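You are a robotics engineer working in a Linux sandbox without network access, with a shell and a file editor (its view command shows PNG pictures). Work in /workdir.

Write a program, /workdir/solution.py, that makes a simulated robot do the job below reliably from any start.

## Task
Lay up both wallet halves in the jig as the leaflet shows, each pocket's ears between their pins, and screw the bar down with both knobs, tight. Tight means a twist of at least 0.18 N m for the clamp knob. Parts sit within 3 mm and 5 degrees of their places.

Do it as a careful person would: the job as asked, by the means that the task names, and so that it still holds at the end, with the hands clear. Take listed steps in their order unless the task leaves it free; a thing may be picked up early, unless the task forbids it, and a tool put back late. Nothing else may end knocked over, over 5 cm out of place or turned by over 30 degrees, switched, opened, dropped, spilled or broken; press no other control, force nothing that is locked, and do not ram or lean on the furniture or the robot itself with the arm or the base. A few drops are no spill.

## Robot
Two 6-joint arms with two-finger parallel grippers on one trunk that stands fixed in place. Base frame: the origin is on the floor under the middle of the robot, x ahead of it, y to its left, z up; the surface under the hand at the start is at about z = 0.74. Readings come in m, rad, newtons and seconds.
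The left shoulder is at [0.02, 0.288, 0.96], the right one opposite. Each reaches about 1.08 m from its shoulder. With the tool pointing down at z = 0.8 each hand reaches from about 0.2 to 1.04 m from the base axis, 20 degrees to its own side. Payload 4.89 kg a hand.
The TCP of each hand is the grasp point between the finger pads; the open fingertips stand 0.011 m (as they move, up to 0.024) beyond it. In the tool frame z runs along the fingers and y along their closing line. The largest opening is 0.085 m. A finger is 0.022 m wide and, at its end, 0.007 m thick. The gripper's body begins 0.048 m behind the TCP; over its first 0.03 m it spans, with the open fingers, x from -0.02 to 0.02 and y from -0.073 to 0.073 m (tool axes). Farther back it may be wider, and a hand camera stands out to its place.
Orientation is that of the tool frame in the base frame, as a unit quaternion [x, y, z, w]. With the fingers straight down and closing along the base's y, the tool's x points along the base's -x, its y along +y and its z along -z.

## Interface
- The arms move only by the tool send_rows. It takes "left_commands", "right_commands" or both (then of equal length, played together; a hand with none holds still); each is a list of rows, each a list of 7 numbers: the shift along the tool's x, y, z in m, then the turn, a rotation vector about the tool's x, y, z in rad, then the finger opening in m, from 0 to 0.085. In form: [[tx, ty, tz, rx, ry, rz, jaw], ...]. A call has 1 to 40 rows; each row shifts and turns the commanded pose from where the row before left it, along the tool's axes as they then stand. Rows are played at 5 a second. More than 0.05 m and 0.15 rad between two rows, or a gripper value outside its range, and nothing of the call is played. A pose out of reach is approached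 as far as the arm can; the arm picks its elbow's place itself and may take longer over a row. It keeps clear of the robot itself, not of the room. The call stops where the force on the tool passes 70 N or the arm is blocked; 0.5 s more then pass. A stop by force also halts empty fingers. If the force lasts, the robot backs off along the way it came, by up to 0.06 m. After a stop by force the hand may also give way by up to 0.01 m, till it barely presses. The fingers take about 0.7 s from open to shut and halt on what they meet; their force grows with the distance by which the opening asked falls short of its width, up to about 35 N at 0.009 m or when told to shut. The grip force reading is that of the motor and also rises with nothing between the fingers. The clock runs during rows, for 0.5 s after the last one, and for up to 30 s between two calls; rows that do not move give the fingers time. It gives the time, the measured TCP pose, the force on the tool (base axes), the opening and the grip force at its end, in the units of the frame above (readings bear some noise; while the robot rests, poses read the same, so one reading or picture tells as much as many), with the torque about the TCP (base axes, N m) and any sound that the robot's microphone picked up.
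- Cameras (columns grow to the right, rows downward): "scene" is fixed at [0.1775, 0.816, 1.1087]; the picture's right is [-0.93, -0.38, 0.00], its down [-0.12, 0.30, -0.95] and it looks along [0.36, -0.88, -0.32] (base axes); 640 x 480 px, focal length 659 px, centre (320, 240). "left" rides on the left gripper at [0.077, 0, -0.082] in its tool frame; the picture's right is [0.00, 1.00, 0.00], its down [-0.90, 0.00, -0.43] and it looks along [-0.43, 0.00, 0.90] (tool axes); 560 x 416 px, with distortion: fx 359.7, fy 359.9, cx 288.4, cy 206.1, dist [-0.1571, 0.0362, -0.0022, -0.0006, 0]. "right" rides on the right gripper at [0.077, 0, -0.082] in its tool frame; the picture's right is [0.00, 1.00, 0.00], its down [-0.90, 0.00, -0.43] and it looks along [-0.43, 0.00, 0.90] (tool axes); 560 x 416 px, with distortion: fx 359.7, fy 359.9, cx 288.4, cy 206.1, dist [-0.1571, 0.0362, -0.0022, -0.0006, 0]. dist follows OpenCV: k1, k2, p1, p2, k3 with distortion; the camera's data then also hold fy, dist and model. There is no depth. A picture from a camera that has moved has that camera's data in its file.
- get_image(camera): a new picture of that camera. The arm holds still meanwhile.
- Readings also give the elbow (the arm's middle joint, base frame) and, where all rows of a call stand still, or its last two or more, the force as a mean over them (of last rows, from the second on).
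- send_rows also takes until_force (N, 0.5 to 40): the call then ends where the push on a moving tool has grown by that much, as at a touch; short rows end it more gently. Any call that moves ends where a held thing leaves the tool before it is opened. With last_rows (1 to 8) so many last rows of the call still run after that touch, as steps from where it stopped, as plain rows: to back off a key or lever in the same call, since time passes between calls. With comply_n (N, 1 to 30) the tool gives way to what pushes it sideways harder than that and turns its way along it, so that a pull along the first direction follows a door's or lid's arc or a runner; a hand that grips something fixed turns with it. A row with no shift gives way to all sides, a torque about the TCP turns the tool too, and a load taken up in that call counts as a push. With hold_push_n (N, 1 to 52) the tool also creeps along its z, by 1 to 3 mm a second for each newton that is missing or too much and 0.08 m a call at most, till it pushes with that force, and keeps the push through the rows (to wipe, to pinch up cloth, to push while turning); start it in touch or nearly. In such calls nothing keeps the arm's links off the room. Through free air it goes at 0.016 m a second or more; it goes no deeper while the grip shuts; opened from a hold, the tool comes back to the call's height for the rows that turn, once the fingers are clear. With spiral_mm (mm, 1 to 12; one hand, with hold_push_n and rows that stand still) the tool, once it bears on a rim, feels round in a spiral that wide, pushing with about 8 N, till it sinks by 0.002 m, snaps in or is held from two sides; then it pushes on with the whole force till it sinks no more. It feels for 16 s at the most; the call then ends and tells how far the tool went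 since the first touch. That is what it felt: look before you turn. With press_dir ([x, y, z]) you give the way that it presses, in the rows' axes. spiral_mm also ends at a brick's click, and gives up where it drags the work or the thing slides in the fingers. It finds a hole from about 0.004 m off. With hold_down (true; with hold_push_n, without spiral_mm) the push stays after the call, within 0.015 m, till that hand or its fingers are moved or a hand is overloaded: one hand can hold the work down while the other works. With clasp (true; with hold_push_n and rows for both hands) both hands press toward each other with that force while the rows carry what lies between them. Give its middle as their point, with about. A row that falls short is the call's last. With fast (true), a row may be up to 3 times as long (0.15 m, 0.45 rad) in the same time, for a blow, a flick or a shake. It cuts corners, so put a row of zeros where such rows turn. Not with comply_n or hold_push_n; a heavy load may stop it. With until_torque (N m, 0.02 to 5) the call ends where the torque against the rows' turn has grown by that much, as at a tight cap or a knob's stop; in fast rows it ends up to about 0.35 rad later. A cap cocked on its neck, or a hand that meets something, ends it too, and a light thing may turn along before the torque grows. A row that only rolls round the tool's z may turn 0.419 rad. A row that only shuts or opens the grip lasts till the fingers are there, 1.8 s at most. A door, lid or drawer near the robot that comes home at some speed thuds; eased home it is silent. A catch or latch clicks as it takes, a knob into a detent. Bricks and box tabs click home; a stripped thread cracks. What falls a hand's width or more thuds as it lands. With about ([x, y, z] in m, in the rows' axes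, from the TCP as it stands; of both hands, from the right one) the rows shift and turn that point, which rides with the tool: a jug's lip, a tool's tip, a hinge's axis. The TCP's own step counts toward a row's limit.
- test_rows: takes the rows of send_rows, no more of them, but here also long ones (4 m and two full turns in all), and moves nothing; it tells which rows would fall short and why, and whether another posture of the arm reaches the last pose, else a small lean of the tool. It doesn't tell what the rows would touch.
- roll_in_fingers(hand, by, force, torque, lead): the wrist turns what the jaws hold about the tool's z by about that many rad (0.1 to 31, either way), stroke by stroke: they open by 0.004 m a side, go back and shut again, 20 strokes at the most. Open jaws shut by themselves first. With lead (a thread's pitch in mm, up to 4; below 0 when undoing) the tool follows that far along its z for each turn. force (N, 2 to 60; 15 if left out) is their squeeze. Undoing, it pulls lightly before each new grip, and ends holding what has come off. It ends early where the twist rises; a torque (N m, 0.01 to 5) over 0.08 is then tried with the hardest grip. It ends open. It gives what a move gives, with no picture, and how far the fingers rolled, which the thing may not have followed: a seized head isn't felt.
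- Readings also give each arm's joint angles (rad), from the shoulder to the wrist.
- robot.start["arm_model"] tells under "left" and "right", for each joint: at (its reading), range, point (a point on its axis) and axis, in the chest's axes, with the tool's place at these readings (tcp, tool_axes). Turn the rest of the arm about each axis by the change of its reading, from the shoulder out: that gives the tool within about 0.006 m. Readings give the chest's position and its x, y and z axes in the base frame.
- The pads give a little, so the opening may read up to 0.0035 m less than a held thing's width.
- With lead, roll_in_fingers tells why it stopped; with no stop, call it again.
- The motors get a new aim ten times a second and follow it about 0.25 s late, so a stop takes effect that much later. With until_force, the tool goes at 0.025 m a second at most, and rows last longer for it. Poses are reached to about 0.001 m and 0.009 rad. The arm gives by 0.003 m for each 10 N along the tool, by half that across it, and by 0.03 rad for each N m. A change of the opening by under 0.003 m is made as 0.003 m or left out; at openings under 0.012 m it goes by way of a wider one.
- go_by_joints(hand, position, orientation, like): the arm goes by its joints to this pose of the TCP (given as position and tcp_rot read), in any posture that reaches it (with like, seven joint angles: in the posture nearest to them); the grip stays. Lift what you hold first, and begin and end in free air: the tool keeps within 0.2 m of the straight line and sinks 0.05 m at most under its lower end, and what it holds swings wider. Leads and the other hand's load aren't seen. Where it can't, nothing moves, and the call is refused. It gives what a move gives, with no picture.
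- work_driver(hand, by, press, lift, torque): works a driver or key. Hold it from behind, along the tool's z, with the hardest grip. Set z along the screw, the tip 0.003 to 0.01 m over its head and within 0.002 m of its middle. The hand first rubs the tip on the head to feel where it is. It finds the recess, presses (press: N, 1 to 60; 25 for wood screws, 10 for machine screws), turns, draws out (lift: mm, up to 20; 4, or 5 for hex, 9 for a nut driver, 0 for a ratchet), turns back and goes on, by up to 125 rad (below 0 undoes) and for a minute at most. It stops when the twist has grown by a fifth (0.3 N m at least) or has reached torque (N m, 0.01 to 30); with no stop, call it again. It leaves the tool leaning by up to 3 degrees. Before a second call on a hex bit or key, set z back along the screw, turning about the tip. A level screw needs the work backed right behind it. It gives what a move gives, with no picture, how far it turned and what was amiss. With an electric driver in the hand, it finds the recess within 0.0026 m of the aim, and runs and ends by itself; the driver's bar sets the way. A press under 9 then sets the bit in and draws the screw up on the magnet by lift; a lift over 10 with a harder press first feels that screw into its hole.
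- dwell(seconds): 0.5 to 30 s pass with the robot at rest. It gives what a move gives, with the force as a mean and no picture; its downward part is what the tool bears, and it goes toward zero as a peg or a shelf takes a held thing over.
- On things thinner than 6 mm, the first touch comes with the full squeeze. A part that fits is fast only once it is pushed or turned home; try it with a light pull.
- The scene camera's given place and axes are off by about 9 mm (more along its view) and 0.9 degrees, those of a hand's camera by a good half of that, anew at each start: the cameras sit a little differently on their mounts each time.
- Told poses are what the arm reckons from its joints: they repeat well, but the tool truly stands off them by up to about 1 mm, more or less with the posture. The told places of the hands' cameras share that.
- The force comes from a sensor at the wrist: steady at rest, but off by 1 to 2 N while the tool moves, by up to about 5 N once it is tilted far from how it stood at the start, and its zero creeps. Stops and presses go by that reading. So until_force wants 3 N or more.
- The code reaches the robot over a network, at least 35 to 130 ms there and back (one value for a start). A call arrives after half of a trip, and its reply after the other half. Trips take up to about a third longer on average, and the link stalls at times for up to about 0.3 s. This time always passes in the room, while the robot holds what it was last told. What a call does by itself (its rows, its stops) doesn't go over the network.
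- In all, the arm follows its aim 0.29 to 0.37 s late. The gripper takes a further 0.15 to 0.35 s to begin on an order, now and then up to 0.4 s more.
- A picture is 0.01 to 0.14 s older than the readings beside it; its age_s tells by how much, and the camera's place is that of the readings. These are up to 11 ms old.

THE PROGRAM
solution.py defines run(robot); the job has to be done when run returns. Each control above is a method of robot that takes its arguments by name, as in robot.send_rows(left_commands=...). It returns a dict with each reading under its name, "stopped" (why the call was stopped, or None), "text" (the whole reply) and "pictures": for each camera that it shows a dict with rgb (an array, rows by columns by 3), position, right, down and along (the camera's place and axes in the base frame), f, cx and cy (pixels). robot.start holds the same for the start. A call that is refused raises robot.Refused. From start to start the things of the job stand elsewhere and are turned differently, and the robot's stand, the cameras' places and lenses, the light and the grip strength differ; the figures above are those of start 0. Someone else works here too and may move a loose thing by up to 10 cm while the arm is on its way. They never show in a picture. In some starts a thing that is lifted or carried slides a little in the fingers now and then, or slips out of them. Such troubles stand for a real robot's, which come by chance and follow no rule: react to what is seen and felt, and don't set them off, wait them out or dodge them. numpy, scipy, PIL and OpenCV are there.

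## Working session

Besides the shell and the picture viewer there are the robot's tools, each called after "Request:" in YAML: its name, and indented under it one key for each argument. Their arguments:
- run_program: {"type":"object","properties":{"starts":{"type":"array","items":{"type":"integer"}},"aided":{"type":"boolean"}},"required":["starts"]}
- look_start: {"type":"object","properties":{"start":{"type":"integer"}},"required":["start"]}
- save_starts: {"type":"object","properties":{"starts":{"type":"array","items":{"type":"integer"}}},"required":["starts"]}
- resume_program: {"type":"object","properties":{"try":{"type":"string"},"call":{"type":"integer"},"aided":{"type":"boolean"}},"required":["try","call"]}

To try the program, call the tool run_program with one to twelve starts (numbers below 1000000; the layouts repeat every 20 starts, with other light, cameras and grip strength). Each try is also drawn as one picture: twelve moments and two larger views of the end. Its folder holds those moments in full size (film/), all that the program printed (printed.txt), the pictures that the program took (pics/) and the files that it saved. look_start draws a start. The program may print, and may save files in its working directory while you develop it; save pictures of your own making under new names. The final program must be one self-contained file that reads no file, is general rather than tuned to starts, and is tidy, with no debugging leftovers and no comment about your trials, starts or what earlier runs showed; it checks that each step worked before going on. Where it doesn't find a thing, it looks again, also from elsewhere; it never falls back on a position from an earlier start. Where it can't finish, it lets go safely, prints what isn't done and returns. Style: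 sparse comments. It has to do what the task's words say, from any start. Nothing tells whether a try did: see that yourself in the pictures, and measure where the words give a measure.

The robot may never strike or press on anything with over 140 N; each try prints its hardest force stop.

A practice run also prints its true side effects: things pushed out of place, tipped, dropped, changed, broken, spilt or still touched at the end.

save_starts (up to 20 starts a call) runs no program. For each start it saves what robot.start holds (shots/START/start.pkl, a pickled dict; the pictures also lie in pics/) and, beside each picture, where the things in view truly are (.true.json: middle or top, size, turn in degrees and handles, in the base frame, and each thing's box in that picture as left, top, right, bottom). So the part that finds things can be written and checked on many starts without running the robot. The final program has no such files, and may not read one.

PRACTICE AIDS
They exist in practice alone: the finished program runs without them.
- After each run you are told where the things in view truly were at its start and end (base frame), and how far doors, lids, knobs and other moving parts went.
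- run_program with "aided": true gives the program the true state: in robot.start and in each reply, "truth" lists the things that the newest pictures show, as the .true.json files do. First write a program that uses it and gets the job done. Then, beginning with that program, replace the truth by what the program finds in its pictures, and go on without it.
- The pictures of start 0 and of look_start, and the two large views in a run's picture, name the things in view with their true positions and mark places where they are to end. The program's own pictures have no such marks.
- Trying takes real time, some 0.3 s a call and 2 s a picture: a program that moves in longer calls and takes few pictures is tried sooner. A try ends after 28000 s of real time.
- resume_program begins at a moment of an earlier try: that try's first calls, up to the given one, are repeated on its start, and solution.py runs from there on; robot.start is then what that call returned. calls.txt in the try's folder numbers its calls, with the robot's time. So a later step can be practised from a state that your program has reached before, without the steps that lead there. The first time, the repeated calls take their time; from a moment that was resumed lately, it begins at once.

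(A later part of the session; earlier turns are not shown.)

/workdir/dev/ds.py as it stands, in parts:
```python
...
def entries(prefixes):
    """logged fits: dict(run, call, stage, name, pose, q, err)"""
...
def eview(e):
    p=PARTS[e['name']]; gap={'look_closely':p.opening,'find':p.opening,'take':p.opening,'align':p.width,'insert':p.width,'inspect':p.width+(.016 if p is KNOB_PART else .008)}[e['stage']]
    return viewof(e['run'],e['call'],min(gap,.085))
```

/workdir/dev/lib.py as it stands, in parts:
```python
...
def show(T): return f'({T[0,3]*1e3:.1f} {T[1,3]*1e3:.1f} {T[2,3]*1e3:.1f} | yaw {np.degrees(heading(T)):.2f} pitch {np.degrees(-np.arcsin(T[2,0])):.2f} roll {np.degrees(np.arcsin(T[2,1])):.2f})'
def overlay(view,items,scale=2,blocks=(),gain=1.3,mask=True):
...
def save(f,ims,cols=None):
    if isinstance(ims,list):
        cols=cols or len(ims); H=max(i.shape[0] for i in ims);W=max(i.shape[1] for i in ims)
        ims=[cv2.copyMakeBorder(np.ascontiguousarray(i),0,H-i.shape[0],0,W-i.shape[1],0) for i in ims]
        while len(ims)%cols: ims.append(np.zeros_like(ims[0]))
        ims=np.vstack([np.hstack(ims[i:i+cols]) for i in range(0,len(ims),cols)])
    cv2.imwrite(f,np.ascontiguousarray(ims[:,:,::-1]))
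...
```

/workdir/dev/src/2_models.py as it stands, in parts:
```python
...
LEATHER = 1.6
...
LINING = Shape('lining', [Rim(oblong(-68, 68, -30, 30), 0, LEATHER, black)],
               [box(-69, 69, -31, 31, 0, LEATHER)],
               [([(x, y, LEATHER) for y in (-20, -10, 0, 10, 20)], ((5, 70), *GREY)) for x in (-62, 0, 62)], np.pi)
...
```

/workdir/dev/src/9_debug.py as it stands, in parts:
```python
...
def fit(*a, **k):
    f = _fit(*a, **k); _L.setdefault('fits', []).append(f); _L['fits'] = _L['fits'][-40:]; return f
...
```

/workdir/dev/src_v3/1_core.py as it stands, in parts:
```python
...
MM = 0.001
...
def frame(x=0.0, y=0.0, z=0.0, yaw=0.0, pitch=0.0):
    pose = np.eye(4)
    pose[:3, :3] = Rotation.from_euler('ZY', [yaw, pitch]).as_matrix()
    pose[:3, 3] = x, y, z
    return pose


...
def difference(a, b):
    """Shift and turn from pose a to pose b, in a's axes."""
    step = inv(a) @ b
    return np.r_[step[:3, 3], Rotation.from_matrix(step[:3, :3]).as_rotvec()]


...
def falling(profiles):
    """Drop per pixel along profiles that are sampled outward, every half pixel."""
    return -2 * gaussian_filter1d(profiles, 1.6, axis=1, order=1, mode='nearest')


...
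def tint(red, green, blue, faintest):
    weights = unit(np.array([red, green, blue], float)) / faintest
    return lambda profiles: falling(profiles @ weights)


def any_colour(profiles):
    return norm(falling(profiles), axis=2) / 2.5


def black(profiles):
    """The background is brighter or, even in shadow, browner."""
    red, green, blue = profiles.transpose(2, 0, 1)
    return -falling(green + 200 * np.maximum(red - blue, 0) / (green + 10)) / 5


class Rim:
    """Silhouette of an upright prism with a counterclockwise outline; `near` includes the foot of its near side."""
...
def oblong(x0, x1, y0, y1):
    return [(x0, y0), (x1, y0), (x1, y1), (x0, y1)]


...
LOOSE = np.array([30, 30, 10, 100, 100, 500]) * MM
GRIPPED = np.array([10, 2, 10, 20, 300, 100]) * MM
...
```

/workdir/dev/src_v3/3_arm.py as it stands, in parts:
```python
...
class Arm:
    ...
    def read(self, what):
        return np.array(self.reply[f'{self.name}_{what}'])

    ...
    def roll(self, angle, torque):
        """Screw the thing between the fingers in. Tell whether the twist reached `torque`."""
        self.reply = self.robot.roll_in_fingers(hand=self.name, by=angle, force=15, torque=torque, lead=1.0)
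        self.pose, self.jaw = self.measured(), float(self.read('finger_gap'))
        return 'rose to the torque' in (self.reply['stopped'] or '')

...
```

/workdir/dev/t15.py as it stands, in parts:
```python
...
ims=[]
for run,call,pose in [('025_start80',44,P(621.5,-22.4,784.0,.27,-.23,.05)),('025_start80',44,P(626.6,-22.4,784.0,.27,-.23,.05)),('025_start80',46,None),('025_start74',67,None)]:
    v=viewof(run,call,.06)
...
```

View /workdir/dev/m.png

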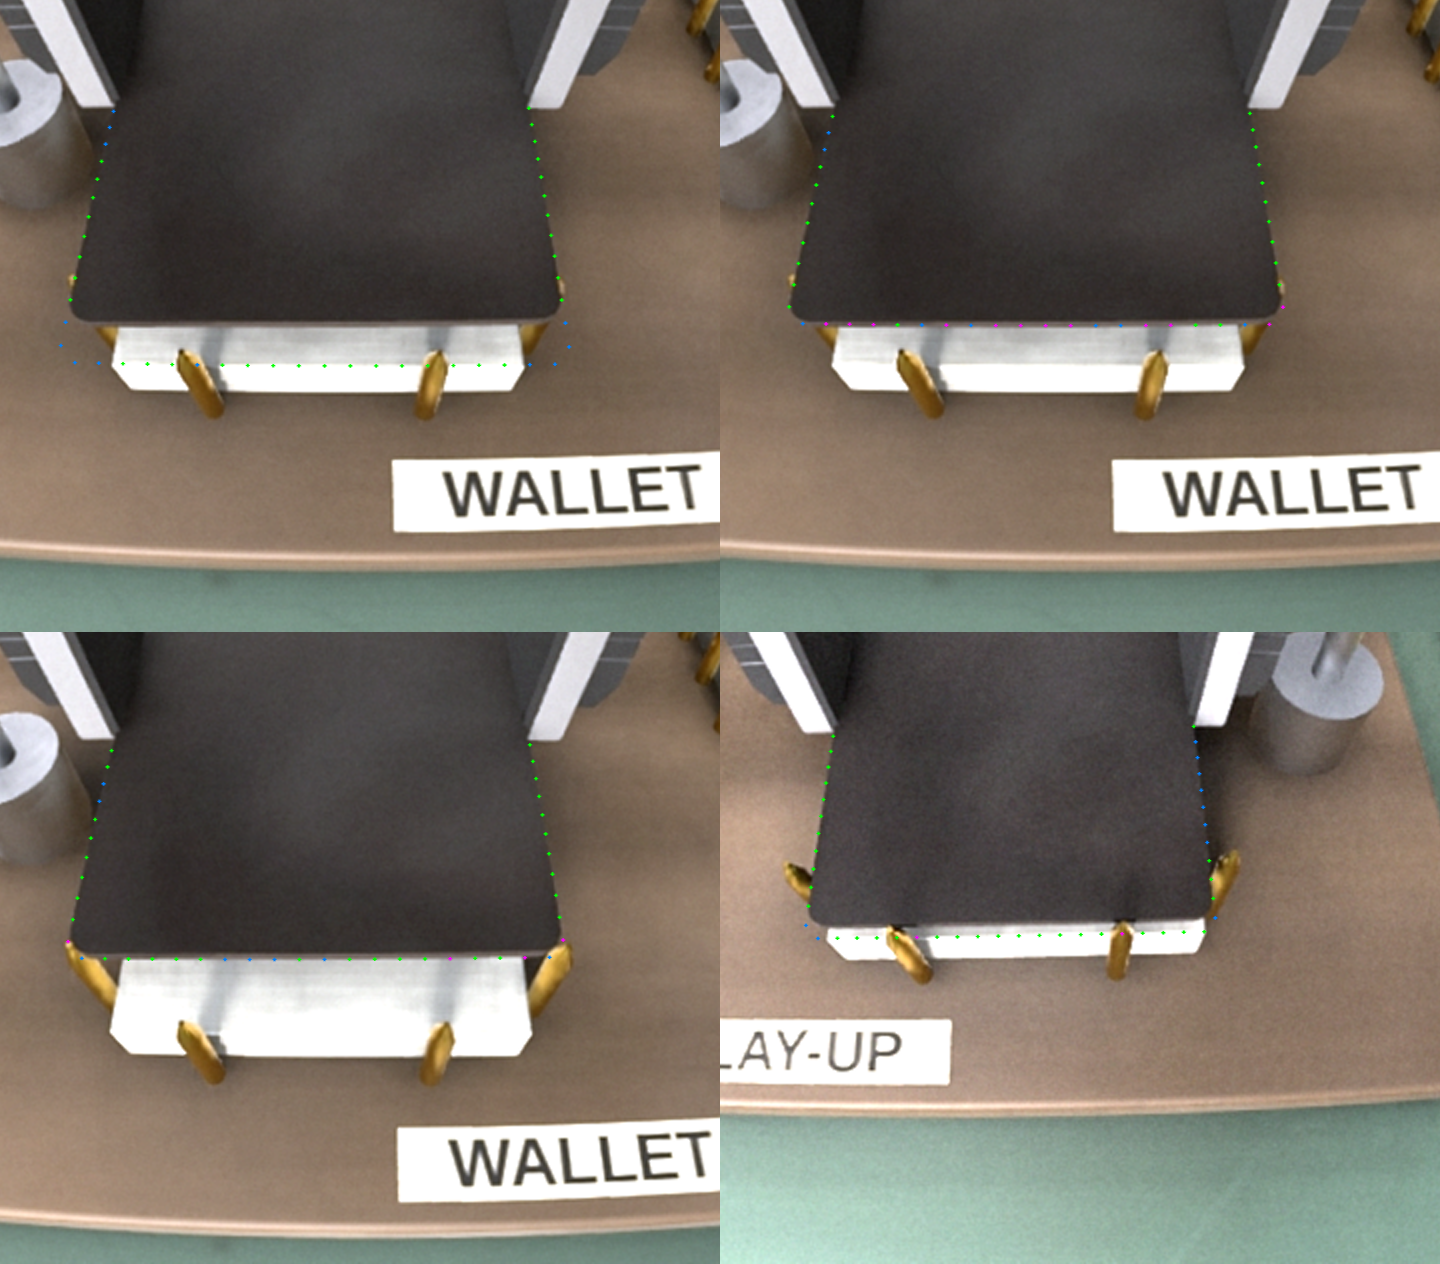

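```bash
cd /workdir/dev; cat > t16.py <<'E'
from ds import *
es=[e for e in entries(['022','023','024','025']) if e['name']=='lining' and e['err'] is not None]
def mk(k,c,div,br=200):
    def black2(profiles):
        red, green, blue = profiles.transpose(2, 0, 1)
        shade = green + br * np.maximum(red - blue, 0) / (green + 10)
        return -falling(np.minimum(shade, k*np.median(shade[:,0])+c) if len(shade) else shade) / div
    return black2
def mklog(div):
    def black2(profiles):
        red, green, blue = profiles.transpose(2, 0, 1)
        shade = green + 200 * np.maximum(red - blue, 0) / (green + 10)
        return falling(1/(shade+30))*70*70 / div
    return black2
V={'old':black,'2x+10/5':mk(2,10,5),'2x+10/4':mk(2,10,4),'2x+25/4':mk(2,25,4),'inv4':mklog(4),'inv3':mklog(3)}
R={}
for e in es:
    v=eview(e); sp=GRIPPED if e['stage'] in('align','insert') else LOOSE
    g=e['pose']
    if abs(e['err'][:2]).max()>2.3: g=frame(*(-e['err'][:2]*MM))@g
    for k,c in V.items():
        s=replace(LINING,features=[Rim(oblong(-68, 68, -30, 30), 0, LEATHER, c)])
        f=fit([v],s,g,sp); o=[fit([v],s,f.pose@frame(x*MM),sp) for x in(-5,-2.5,2.5,5)]
        o=[x.quality*x.matched/(f.quality*f.matched) for x in o if abs(difference(f.pose,x.pose)[0])>1.2*MM]
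        R.setdefault((e['stage'],k),[]).append([f.quality,max(o,default=0),abs(difference(g,f.pose)[0])*1e3])
for k,r in sorted(R.items()):
    r=np.array(r); print(k,len(r),'q',np.percentile(r[:,0],[0,10,50]).round(2),'rival',np.percentile(r[:,1],[90,100]).round(2),'dx',np.percentile(r[:,2],[90,100]).round(1))
E
time python t16.py
```

```text
('align', '2x+10/4') 123 q [0.51 0.75 0.86] rival [0.71 1.81] dx [0.1 2.5]
('align', '2x+10/5') 123 q [0.49 0.75 0.86] rival [0.66 1.75] dx [0.1 2.5]
('align', '2x+25/4') 123 q [0.57 0.81 0.9 ] rival [0.83 1.85] dx [0.1 2.5]
('align', 'inv3') 123 q [0.49 0.71 0.85] rival [0.85 1.37] dx [0.1 2.5]
('align', 'inv4') 123 q [0.47 0.69 0.83] rival [0.75 1.07] dx [0.1 2.5]
('align', 'old') 123 q [0.63 0.84 0.91] rival [0.93 1.59] dx [0.1 2.5]
('find', '2x+10/4') 39 q [0.13 0.38 0.51] rival [0.65 2.4 ] dx [0.2 0.2]
('find', '2x+10/5') 39 q [0.13 0.37 0.51] rival [0.55 0.78] dx [0.2 0.2]
('find', '2x+25/4') 39 q [0.5  0.69 0.83] rival [0. 0.] dx [0.2 0.3]
('find', 'inv3') 39 q [0.4  0.58 0.8 ] rival [0.   0.31] dx [0.1 0.2]
('find', 'inv4') 39 q [0.38 0.57 0.77] rival [0.32 0.36] dx [0.2 0.4]
('find', 'old') 39 q [0.9  0.93 1.  ] rival [0. 0.] dx [0.2 0.3]
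('insert', '2x+10/4') 56 q [0.54 0.66 0.8 ] rival [0.74 1.37] dx [0.7 1.6]
('insert', '2x+10/5') 56 q [0.52 0.68 0.79] rival [0.7  1.38] dx [0.7 1.6]
('insert', '2x+25/4') 56 q [0.61 0.74 0.84] rival [0.7  1.41] dx [0.3 1.6]
('insert', 'inv3') 56 q [0.66 0.72 0.85] rival [0.77 1.46] dx [0.3 1. ]
('insert', 'inv4') 56 q [0.64 0.7  0.82] rival [0.65 1.59] dx [0.3 1. ]
('insert', 'old') 56 q [0.71 0.78 0.87] rival [0.68 1.55] dx [0.1 0.5]
('inspect', '2x+10/4') 60 q [0.73 0.83 0.88] rival [0.   0.91] dx [0.2 0.5]
('inspect', '2x+10/5') 60 q [0.74 0.82 0.88] rival [0.   0.89] dx [0.2 0.5]
('inspect', '2x+25/4') 60 q [0.79 0.87 0.91] rival [0.   0.89] dx [0.1 0.5]
('inspect', 'inv3') 60 q [0.75 0.85 0.89] rival [0.   0.93] dx [0.1 0.4]
('inspect', 'inv4') 60 q [0.7  0.83 0.89] rival [0.   0.56] dx [0.2 0.4]
('inspect', 'old') 60 q [0.75 0.85 0.89] rival [0.69 1.08] dx [0.1 1.6]
('look_closely', '2x+10/4') 52 q [0.21 0.34 0.54] rival [0.99 1.82] dx [0.1 0.2]
('look_closely', '2x+10/5') 52 q [0.21 0.33 0.56] rival [1.04 1.82] dx [0.1 0.3]
('look_closely', '2x+25/4') 52 q [0.6  0.71 0.82] rival [0.65 0.87] dx [0.1 0.1]
('look_closely', 'inv3') 52 q [0.37 0.44 0.75] rival [0.76 1.22] dx [0.1 0.8]
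('look_closely', 'inv4') 52 q [0.36 0.42 0.74] rival [0.78 1.3 ] dx [0.2 0.8]
('look_closely', 'old') 52 q [0.88 0.92 0.96] rival [0.6  0.79] dx [0.1 0.1]
('take', '2x+10/4') 39 q [0.08 0.4  0.51] rival [1.07 1.8 ] dx [0.2 0.6]
('take', '2x+10/5') 39 q [0.06 0.4  0.52] rival [1.02 2.18] dx [0.2 0.6]
('take', '2x+25/4') 39 q [0.42 0.64 0.79] rival [0.81 1.29] dx [0.2 0.3]
('take', 'inv3') 39 q [0.34 0.45 0.69] rival [0.91 1.05] dx [0.5 0.8]
('take', 'inv4') 39 q [0.35 0.43 0.7 ] rival [0.97 1.44] dx [0.6 0.8]
('take', 'old') 39 q [0.7  0.89 0.94] rival [0.77 1.01] dx [0.2 0.6]
real	2m53.774s
user	2m53.292s
sys	0m0.155s
```

```bash
cd /workdir/dev; python - <<'E'
s=open('t16.py').read()
a=s.index("def mk(");b=s.index("R={}")
s=s[:a]+'''def mk(k,c,n=4):
    def black2(profiles):
        green=profiles[...,1]
        return black(profiles)*(np.roll(green,n,1)<k*np.median(green[:,0])+c) if len(green) else green
    return black2
V={'old':black,'2x+10':mk(2,10),'1.5x+15':mk(1.5,15),'70':mk(0,70),'1.5x+15 6':mk(1.5,15,6)}
es=es[int(sys.argv[1])::2]
'''+s[b:]
s=s.replace("        R.setdefault(","        if k=='1.5x+15' and max(o,default=0)>1: print(e['run'],e['call'],e['stage'],round(f.quality,2),round(max(o),2),e['err'])\n        R.setdefault(")
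open('t16.py','w').write(s)
E
(python t16.py 0 > o1.txt & python t16.py 1 > o2.txt; wait); cat o1.txt; grep -v "find\|look_cl" o2.txt
```

```text
023_start49 50 inspect 0.75 1.08 [-1.8 -0.7  0.5]
023_start51 47 insert 0.71 1.34 [-2.7  0.7  0.2]
('align', '1.5x+15') 60 q [0.73 0.85 0.91] rival [0.6  0.67] dx [0.1 2.5]
('align', '1.5x+15 6') 60 q [0.72 0.85 0.91] rival [0.61 0.74] dx [0.1 2.5]
('align', '2x+10') 60 q [0.73 0.85 0.91] rival [0.61 1.35] dx [0.1 1.1]
('align', '70') 60 q [0.66 0.85 0.91] rival [0.59 1.91] dx [0.1 1.1]
('align', 'old') 60 q [0.73 0.85 0.91] rival [0.93 1.19] dx [0.1 1.1]
('find', '1.5x+15') 8 q [0.92 0.94 1.  ] rival [0. 0.] dx [0.2 0.3]
('find', '1.5x+15 6') 8 q [0.92 0.94 1.  ] rival [0. 0.] dx [0.2 0.3]
('find', '2x+10') 8 q [0.92 0.94 1.  ] rival [0. 0.] dx [0.2 0.3]
('find', '70') 8 q [0.92 0.94 1.  ] rival [0. 0.] dx [0.2 0.3]
('find', 'old') 8 q [0.92 0.94 1.  ] rival [0. 0.] dx [0.2 0.3]
('insert', '1.5x+15') 15 q [0.71 0.73 0.88] rival [0.74 1.34] dx [0.3 1. ]
('insert', '1.5x+15 6') 15 q [0.71 0.75 0.87] rival [0.71 1.5 ] dx [0.1 0.3]
('insert', '2x+10') 15 q [0.72 0.8  0.87] rival [0.64 1.44] dx [0.1 0.3]
('insert', '70') 15 q [0.69 0.77 0.88] rival [0.68 1.63] dx [0.1 0.4]
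('insert', 'old') 15 q [0.71 0.81 0.87] rival [0.64 1.55] dx [0.1 0.5]
('inspect', '1.5x+15') 45 q [0.75 0.84 0.89] rival [0.71 1.08] dx [0.1 1.6]
('inspect', '1.5x+15 6') 45 q [0.75 0.84 0.89] rival [0.7  1.08] dx [0.1 1.6]
('inspect', '2x+10') 45 q [0.75 0.84 0.89] rival [0.71 1.08] dx [0.1 1.6]
('inspect', '70') 45 q [0.75 0.84 0.89] rival [0.71 1.08] dx [0.1 1.6]
('inspect', 'old') 45 q [0.75 0.84 0.89] rival [0.7  1.08] dx [0.1 1.6]
('look_closely', '1.5x+15') 26 q [0.88 0.91 0.95] rival [0.6  0.63] dx [0.1 0.1]
('look_closely', '1.5x+15 6') 26 q [0.88 0.91 0.95] rival [0.6  0.63] dx [0.1 0.1]
('look_closely', '2x+10') 26 q [0.88 0.91 0.95] rival [0.6  0.69] dx [0.1 0.1]
('look_closely', '70') 26 q [0.88 0.91 0.95] rival [0.6  0.63] dx [0.1 0.1]
('look_closely', 'old') 26 q [0.88 0.91 0.95] rival [0.6  0.77] dx [0.1 0.1]
('take', '1.5x+15') 31 q [0.7  0.89 0.94] rival [0.67 0.86] dx [0.2 0.2]
('take', '1.5x+15 6') 31 q [0.7  0.89 0.94] rival [0.67 0.86] dx [0.2 0.2]
('take', '2x+10') 31 q [0.7  0.89 0.94] rival [0.71 0.86] dx [0.2 0.2]
('take', '70') 31 q [0.7  0.89 0.94] rival [0.72 0.86] dx [0.2 0.2]
('take', 'old') 31 q [0.7  0.89 0.94] rival [0.76 0.86] dx [0.2 0.2]
023_start51 60 take 0.75 1.01 [ 1.   0.3 -0. ]
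024_start69 97 align 0.5 1.68 [-0.   0.   0.3]
('align', '1.5x+15') 63 q [0.5  0.82 0.9 ] rival [0.6  1.68] dx [0.1 2.5]
('align', '1.5x+15 6') 63 q [0.5  0.82 0.9 ] rival [0.6  1.76] dx [0.1 2.5]
('align', '2x+10') 63 q [0.52 0.81 0.9 ] rival [0.61 1.66] dx [0.1 2.5]
('align', '70') 63 q [0.58 0.84 0.9 ] rival [0.59 0.98] dx [0.1 2.5]
('align', 'old') 63 q [0.63 0.84 0.9 ] rival [0.88 1.59] dx [0.1 2.5]
('insert', '1.5x+15') 41 q [0.67 0.77 0.87] rival [0.68 0.96] dx [0.1 1.6]
('insert', '1.5x+15 6') 41 q [0.75 0.78 0.87] rival [0.59 1.05] dx [0.1 1.6]
('insert', '2x+10') 41 q [0.75 0.77 0.87] rival [0.61 1.01] dx [0.1 1.6]
('insert', '70') 41 q [0.75 0.77 0.87] rival [0.63 1.05] dx [0.1 1.6]
('insert', 'old') 41 q [0.75 0.78 0.87] rival [0.68 1.05] dx [0.1 0.1]
('inspect', '1.5x+15') 15 q [0.83 0.88 0.9 ] rival [0.67 0.76] dx [0.1 0.1]
('inspect', '1.5x+15 6') 15 q [0.83 0.88 0.91] rival [0.66 0.78] dx [0.1 0.1]
('inspect', '2x+10') 15 q [0.83 0.88 0.9 ] rival [0.67 0.71] dx [0.1 0.1]
('inspect', '70') 15 q [0.83 0.88 0.9 ] rival [0.67 0.76] dx [0.1 0.1]
('inspect', 'old') 15 q [0.83 0.88 0.9 ] rival [0.67 0.71] dx [0.1 0.1]
('take', '1.5x+15') 8 q [0.75 0.87 0.94] rival [0.78 1.01] dx [0.3 0.6]
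('take', '1.5x+15 6') 8 q [0.75 0.87 0.94] rival [0.78 1.01] dx [0.3 0.6]
('take', '2x+10') 8 q [0.75 0.87 0.94] rival [0.84 1.01] dx [0.3 0.6]
('take', '70') 8 q [0.75 0.87 0.94] rival [0.71 1.01] dx [0.3 0.6]
('take', 'old') 8 q [0.75 0.87 0.94] rival [0.84 1.01] dx [0.3 0.6]
```

```bash
cd /workdir/dev; cat > t17.py <<'E'
from ds import *
es=[e for e in entries(['023','024']) if (e['run'],e['call']) in [('024_start69',97),('023_start51',47),('023_start49',50)]]
def black2(profiles):
    green=profiles[...,1]
    return black(profiles)*(np.roll(green,4,1)<1.5*np.median(green[:,0])+15)
s=replace(LINING,features=[Rim(oblong(-68, 68, -30, 30), 0, LEATHER, black2)])
ims=[];im2=[]
for e in es:
    v=eview(e); sp=GRIPPED if e['stage'] in('align','insert') else LOOSE
    f=fit([v],s,e['pose'],sp); o=[fit([v],s,f.pose@frame(x*MM),sp) for x in(-5,-2.5,2.5,5)]
    o=max((x for x in o if abs(difference(f.pose,x.pose)[0])>1.2*MM),key=lambda x:x.quality*x.matched,default=f)
    print(e['run'],e['call'],show(inv(v.hand)@f.pose),f.quality,f.matched,show(inv(v.hand)@o.pose),o.quality,o.matched)
    ims.append(overlay(v,[(s,f.pose)],scale=2,gain=2)[200:,200:920]); im2.append(overlay(v,[(s,o.pose)],scale=2,gain=2)[200:,200:920])
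save('m.png',ims+im2,3)
E
python t17.py
```

```text
023_start49 50 (20.4 -0.5 -67.7 | yaw 0.32 pitch -0.47 roll 0.30) 0.7541666666666667 102 (22.0 -0.5 -68.4 | yaw 0.23 pitch 0.00 roll 0.18) 0.7916666666666666 105
023_start51 47 (20.5 0.4 -17.1 | yaw -0.07 pitch 4.86 roll -0.75) 0.8212121212121213 53 (22.8 0.4 -17.3 | yaw -0.10 pitch 4.84 roll -0.75) 0.706060606060606 46
024_start69 97 (22.2 -0.1 -17.4 | yaw -0.13 pitch 3.11 roll -1.16) 0.503623188405797 34 (18.4 -0.1 -17.1 | yaw -0.08 pitch 3.04 roll -1.06) 0.6397101449275362 45
```

View /workdir/dev/m.png

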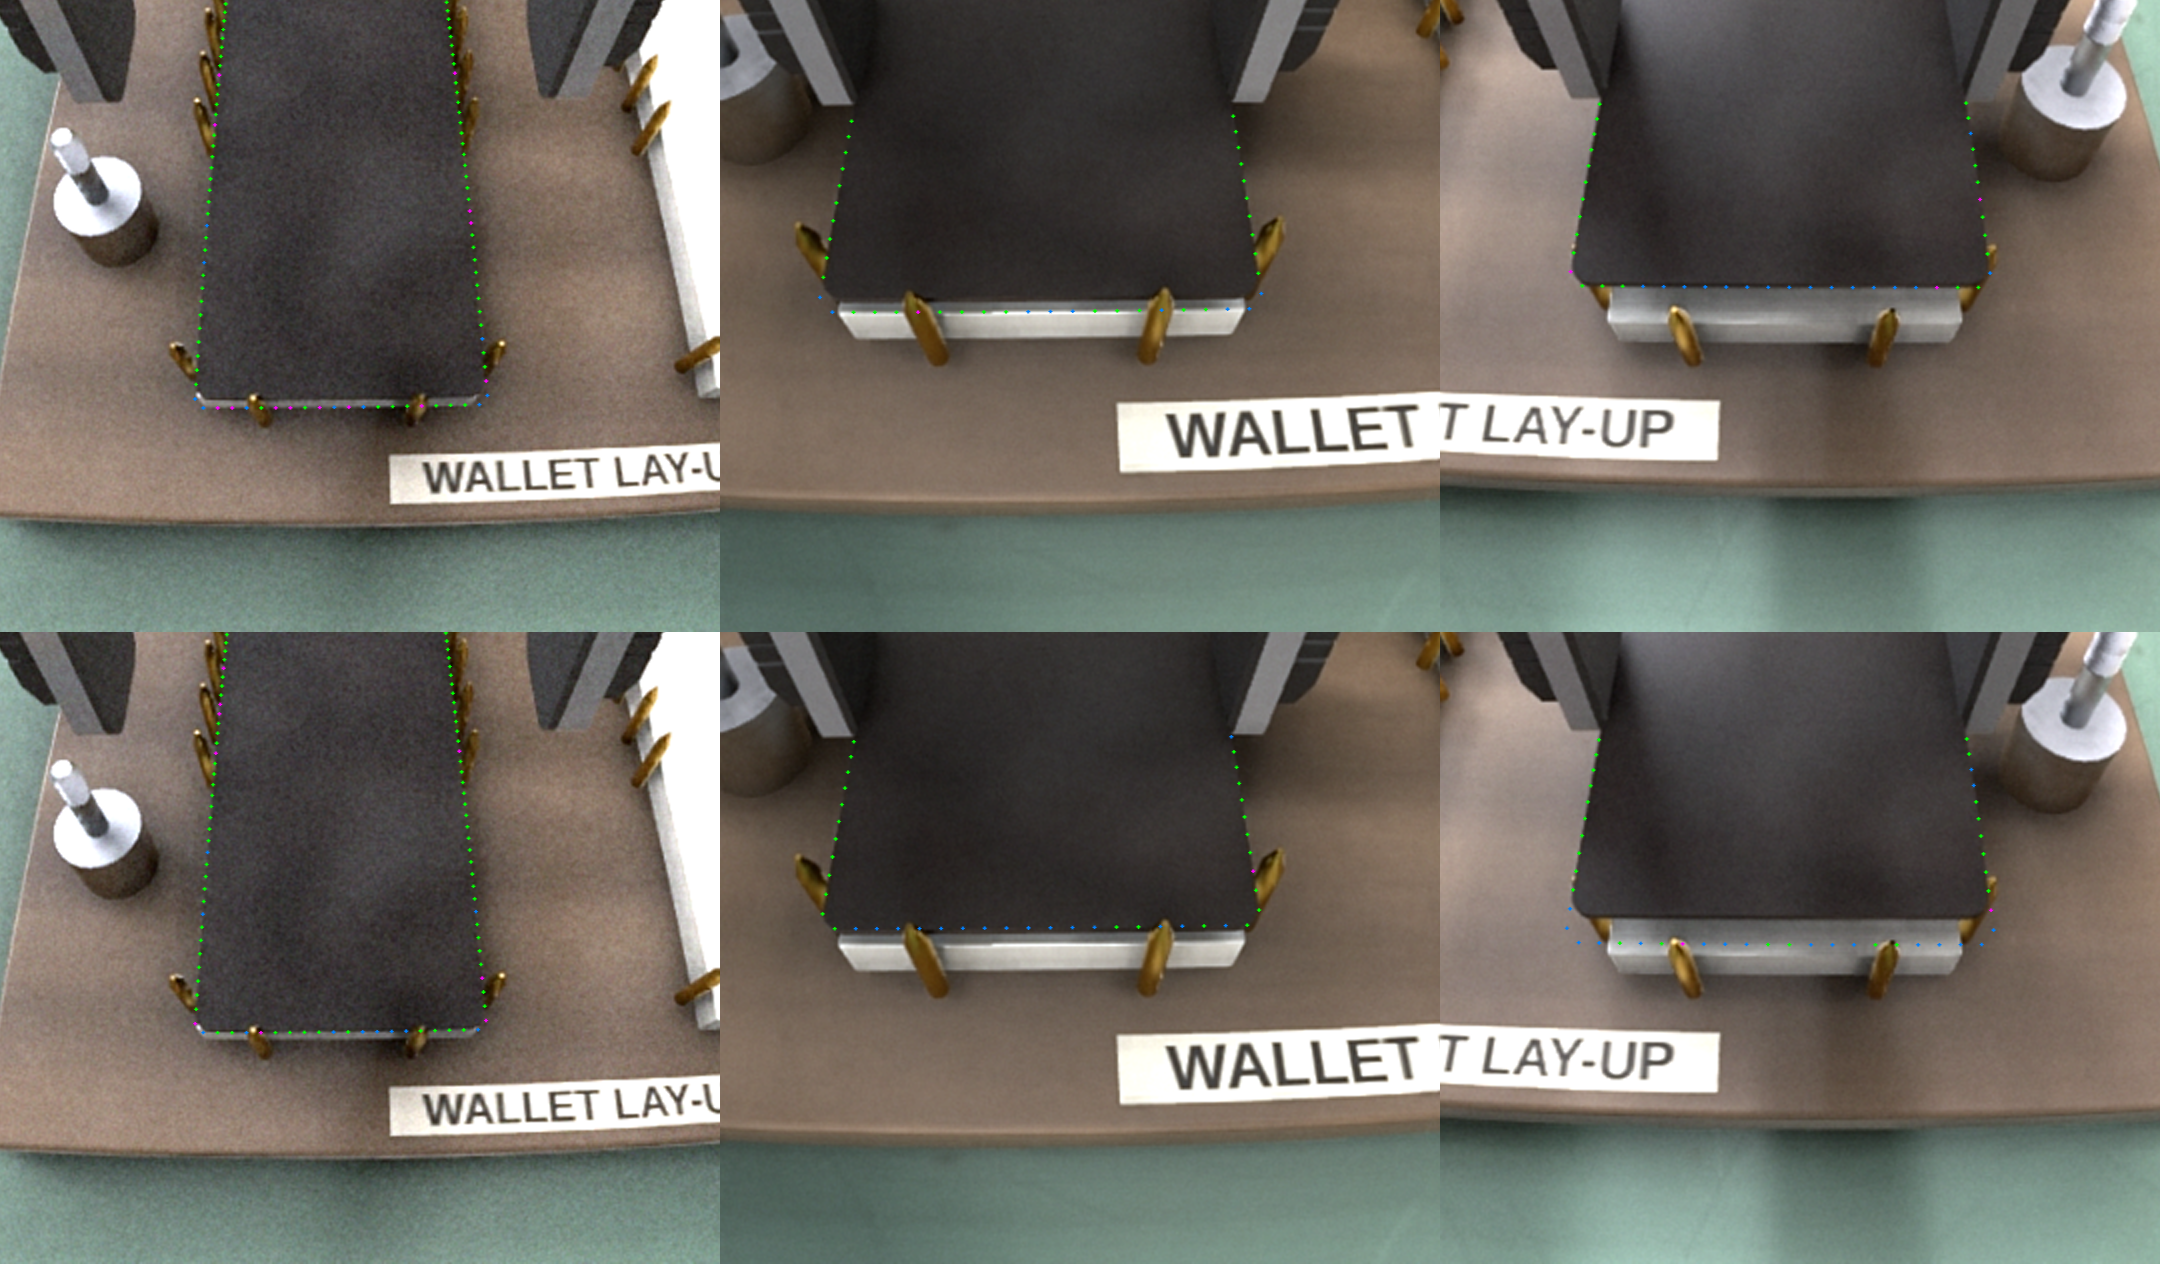

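```bash
cd /workdir/dev; cat > t16.py <<'E'
from ds import *
es=[e for e in entries(['022','023','024','025']) if e['name']=='lining' and e['err'] is not None and e['stage'] in('align','insert','inspect','take')]
es=[e for i,e in enumerate(es) if i%2==int(sys.argv[1])]
def mk(k,c,d):
    def black2(profiles):
        green=profiles[...,1]
        if not len(green): return green
        return np.maximum(black(profiles),-falling(green)/d)*(np.roll(green,4,1)<k*np.median(green[:,0])+c)
    return black2
def anyc(profiles):
    green=profiles[...,1]
    if not len(green): return green
    return any_colour(profiles)*(np.roll(green,4,1)<1.5*np.median(green[:,0])+15)*(falling(profiles[...,0])<0)
def red(profiles):
    green=profiles[...,1]
    if not len(green): return green
    return tint(-1,-.3,0,1.8)(profiles)*(np.roll(green,4,1)<1.5*np.median(green[:,0])+15)
V={'old':black,'1.5x+15/2':mk(1.5,15,2),'nogate/2':mk(0,300,2),'1.3x+10/2':mk(1.3,10,2),'any':anyc,'red':red}
R={}
for e in es:
    v=eview(e); sp=GRIPPED if e['stage'] in('align','insert') else LOOSE
    g=e['pose']
    if (e['run'],e['call'])==('025_start80',44): g=g@frame(.005)
    if (e['run'],e['call']) in[('023_start51',47),('025_start74',67),('023_start49',50)]: g=g@frame(.002)
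    for k,c in V.items():
        s=replace(LINING,features=[Rim(oblong(-68, 68, -30, 30), 0, LEATHER, c)])
        f=fit([v],s,g,sp); o=[fit([v],s,g@frame(x*MM),sp) for x in(-5,-2.5,5)]
        o=[x.quality*x.matched/(f.quality*f.matched) for x in o if abs(difference(f.pose,x.pose)[0])>1.2*MM]
        R.setdefault((e['stage'],k),[]).append([f.quality,max(o,default=0),abs(difference(g,f.pose)[0])*1e3])
for k,r in sorted(R.items()):
    r=np.array(r); print(k,len(r),'q',np.percentile(r[:,0],[0,10,50]).round(2),'rival',np.percentile(r[:,1],[90,100]).round(2),'dx',np.percentile(r[:,2],[90,100]).round(1))
E
(python t16.py 0 > o1.txt & python t16.py 1 > o2.txt; wait); paste o1.txt o2.txt | sed "s/\t([^)]*)/ |/"
```

```text
('align', '1.3x+10/2') 61 q [0.79 0.85 0.91] rival [0.57 0.74] dx [0.1 0.6] | 62 q [0.72 0.87 0.92] rival [0.6  0.73] dx [0.1 0.8]
('align', '1.5x+15/2') 61 q [0.81 0.85 0.92] rival [0.59 0.71] dx [0.1 0.6] | 62 q [0.72 0.88 0.92] rival [0.57 1.13] dx [0.1 0.8]
('align', 'any') 61 q [0.76 0.8  0.87] rival [0.66 0.77] dx [0.1 0.6] | 62 q [0.7  0.79 0.89] rival [0.62 1.09] dx [0.1 0.8]
('align', 'nogate/2') 61 q [0.82 0.86 0.92] rival [0.94 0.97] dx [0.1 0.6] | 62 q [0.85 0.88 0.92] rival [0.87 1.06] dx [0.1 0.8]
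('align', 'old') 61 q [0.66 0.85 0.91] rival [0.93 1.53] dx [0.1 0.5] | 62 q [0.63 0.85 0.91] rival [0.88 1.08] dx [0.1 0.1]
('align', 'red') 61 q [0.76 0.81 0.87] rival [0.67 0.8 ] dx [0.1 0.6] | 62 q [0.7  0.8  0.89] rival [0.67 1.09] dx [0.1 0.8]
('insert', '1.3x+10/2') 25 q [0.72 0.77 0.9 ] rival [0.72 1.29] dx [0.1 1. ] | 31 q [0.69 0.81 0.87] rival [0.6  0.77] dx [0.9 1. ]
('insert', '1.5x+15/2') 25 q [0.73 0.81 0.9 ] rival [0.69 1.18] dx [0.1 1. ] | 31 q [0.69 0.82 0.88] rival [0.6  0.85] dx [0.8 1. ]
('insert', 'any') 25 q [0.47 0.65 0.73] rival [0.69 0.88] dx [0.1 1.1] | 31 q [0.53 0.67 0.72] rival [0.67 0.8 ] dx [0.9 1.3]
('insert', 'nogate/2') 25 q [0.75 0.82 0.9 ] rival [0.68 1.21] dx [0.1 0.6] | 31 q [0.79 0.81 0.87] rival [0.63 1.01] dx [0.1 2. ]
('insert', 'old') 25 q [0.75 0.81 0.88] rival [0.61 1.05] dx [0.1 0.1] | 31 q [0.72 0.78 0.85] rival [0.61 1.49] dx [0.1 2. ]
('insert', 'red') 25 q [0.58 0.64 0.72] rival [0.72 0.74] dx [0.2 1.1] | 31 q [0.53 0.65 0.73] rival [0.81 0.86] dx [0.8 1.3]
('inspect', '1.3x+10/2') 34 q [0.8  0.86 0.9 ] rival [0.78 0.84] dx [0.1 1.2] | 26 q [0.83 0.87 0.9 ] rival [0.8  0.95] dx [0.1 2. ]
('inspect', '1.5x+15/2') 34 q [0.8  0.86 0.89] rival [0.79 0.86] dx [0.1 1.2] | 26 q [0.83 0.87 0.9 ] rival [0.78 0.87] dx [0.1 2. ]
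('inspect', 'any') 34 q [0.69 0.76 0.78] rival [0.89 1.1 ] dx [1.9 2.7] | 26 q [0.55 0.73 0.78] rival [0.8 1.2] dx [2. 4.]
('inspect', 'nogate/2') 34 q [0.8  0.86 0.89] rival [0.79 0.86] dx [0.1 1.2] | 26 q [0.72 0.87 0.9 ] rival [0.77 0.87] dx [0.1 2. ]
('inspect', 'old') 34 q [0.8  0.84 0.89] rival [0.69 0.74] dx [0.1 0.4] | 26 q [0.81 0.85 0.9 ] rival [0.7  0.92] dx [0.1 2. ]
('inspect', 'red') 34 q [0.68 0.73 0.77] rival [0.92 1.12] dx [1.9 2.6] | 26 q [0.64 0.69 0.74] rival [0.92 1.26] dx [1.8 3.8]
('take', '1.3x+10/2') 19 q [0.89 0.93 0.94] rival [0.58 0.65] dx [0.2 0.6] | 20 q [0.79 0.93 0.94] rival [0.61 1.05] dx [0.2 0.7]
('take', '1.5x+15/2') 19 q [0.89 0.93 0.94] rival [0.79 0.87] dx [0.2 0.6] | 20 q [0.79 0.93 0.94] rival [0.87 1.24] dx [0.2 0.7]
('take', 'any') 19 q [0.79 0.84 0.9 ] rival [0.79 0.84] dx [0.3 0.6] | 20 q [0.88 0.91 0.94] rival [0.85 0.88] dx [0.2 0.7]
('take', 'nogate/2') 19 q [0.89 0.93 0.94] rival [1.   1.05] dx [0.2 0.6] | 20 q [0.79 0.93 0.94] rival [1.  1.4] dx [0.2 0.7]
('take', 'old') 19 q [0.7  0.89 0.94] rival [0.78 0.86] dx [0.2 0.2] | 20 q [0.75 0.89 0.94] rival [0.8  0.97] dx [0.2 0.6]
('take', 'red') 19 q [0.79 0.85 0.9 ] rival [0.77 0.86] dx [0.3 0.6] | 20 q [0.87 0.9  0.95] rival [0.84 0.9 ] dx [0.2 0.7]
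```

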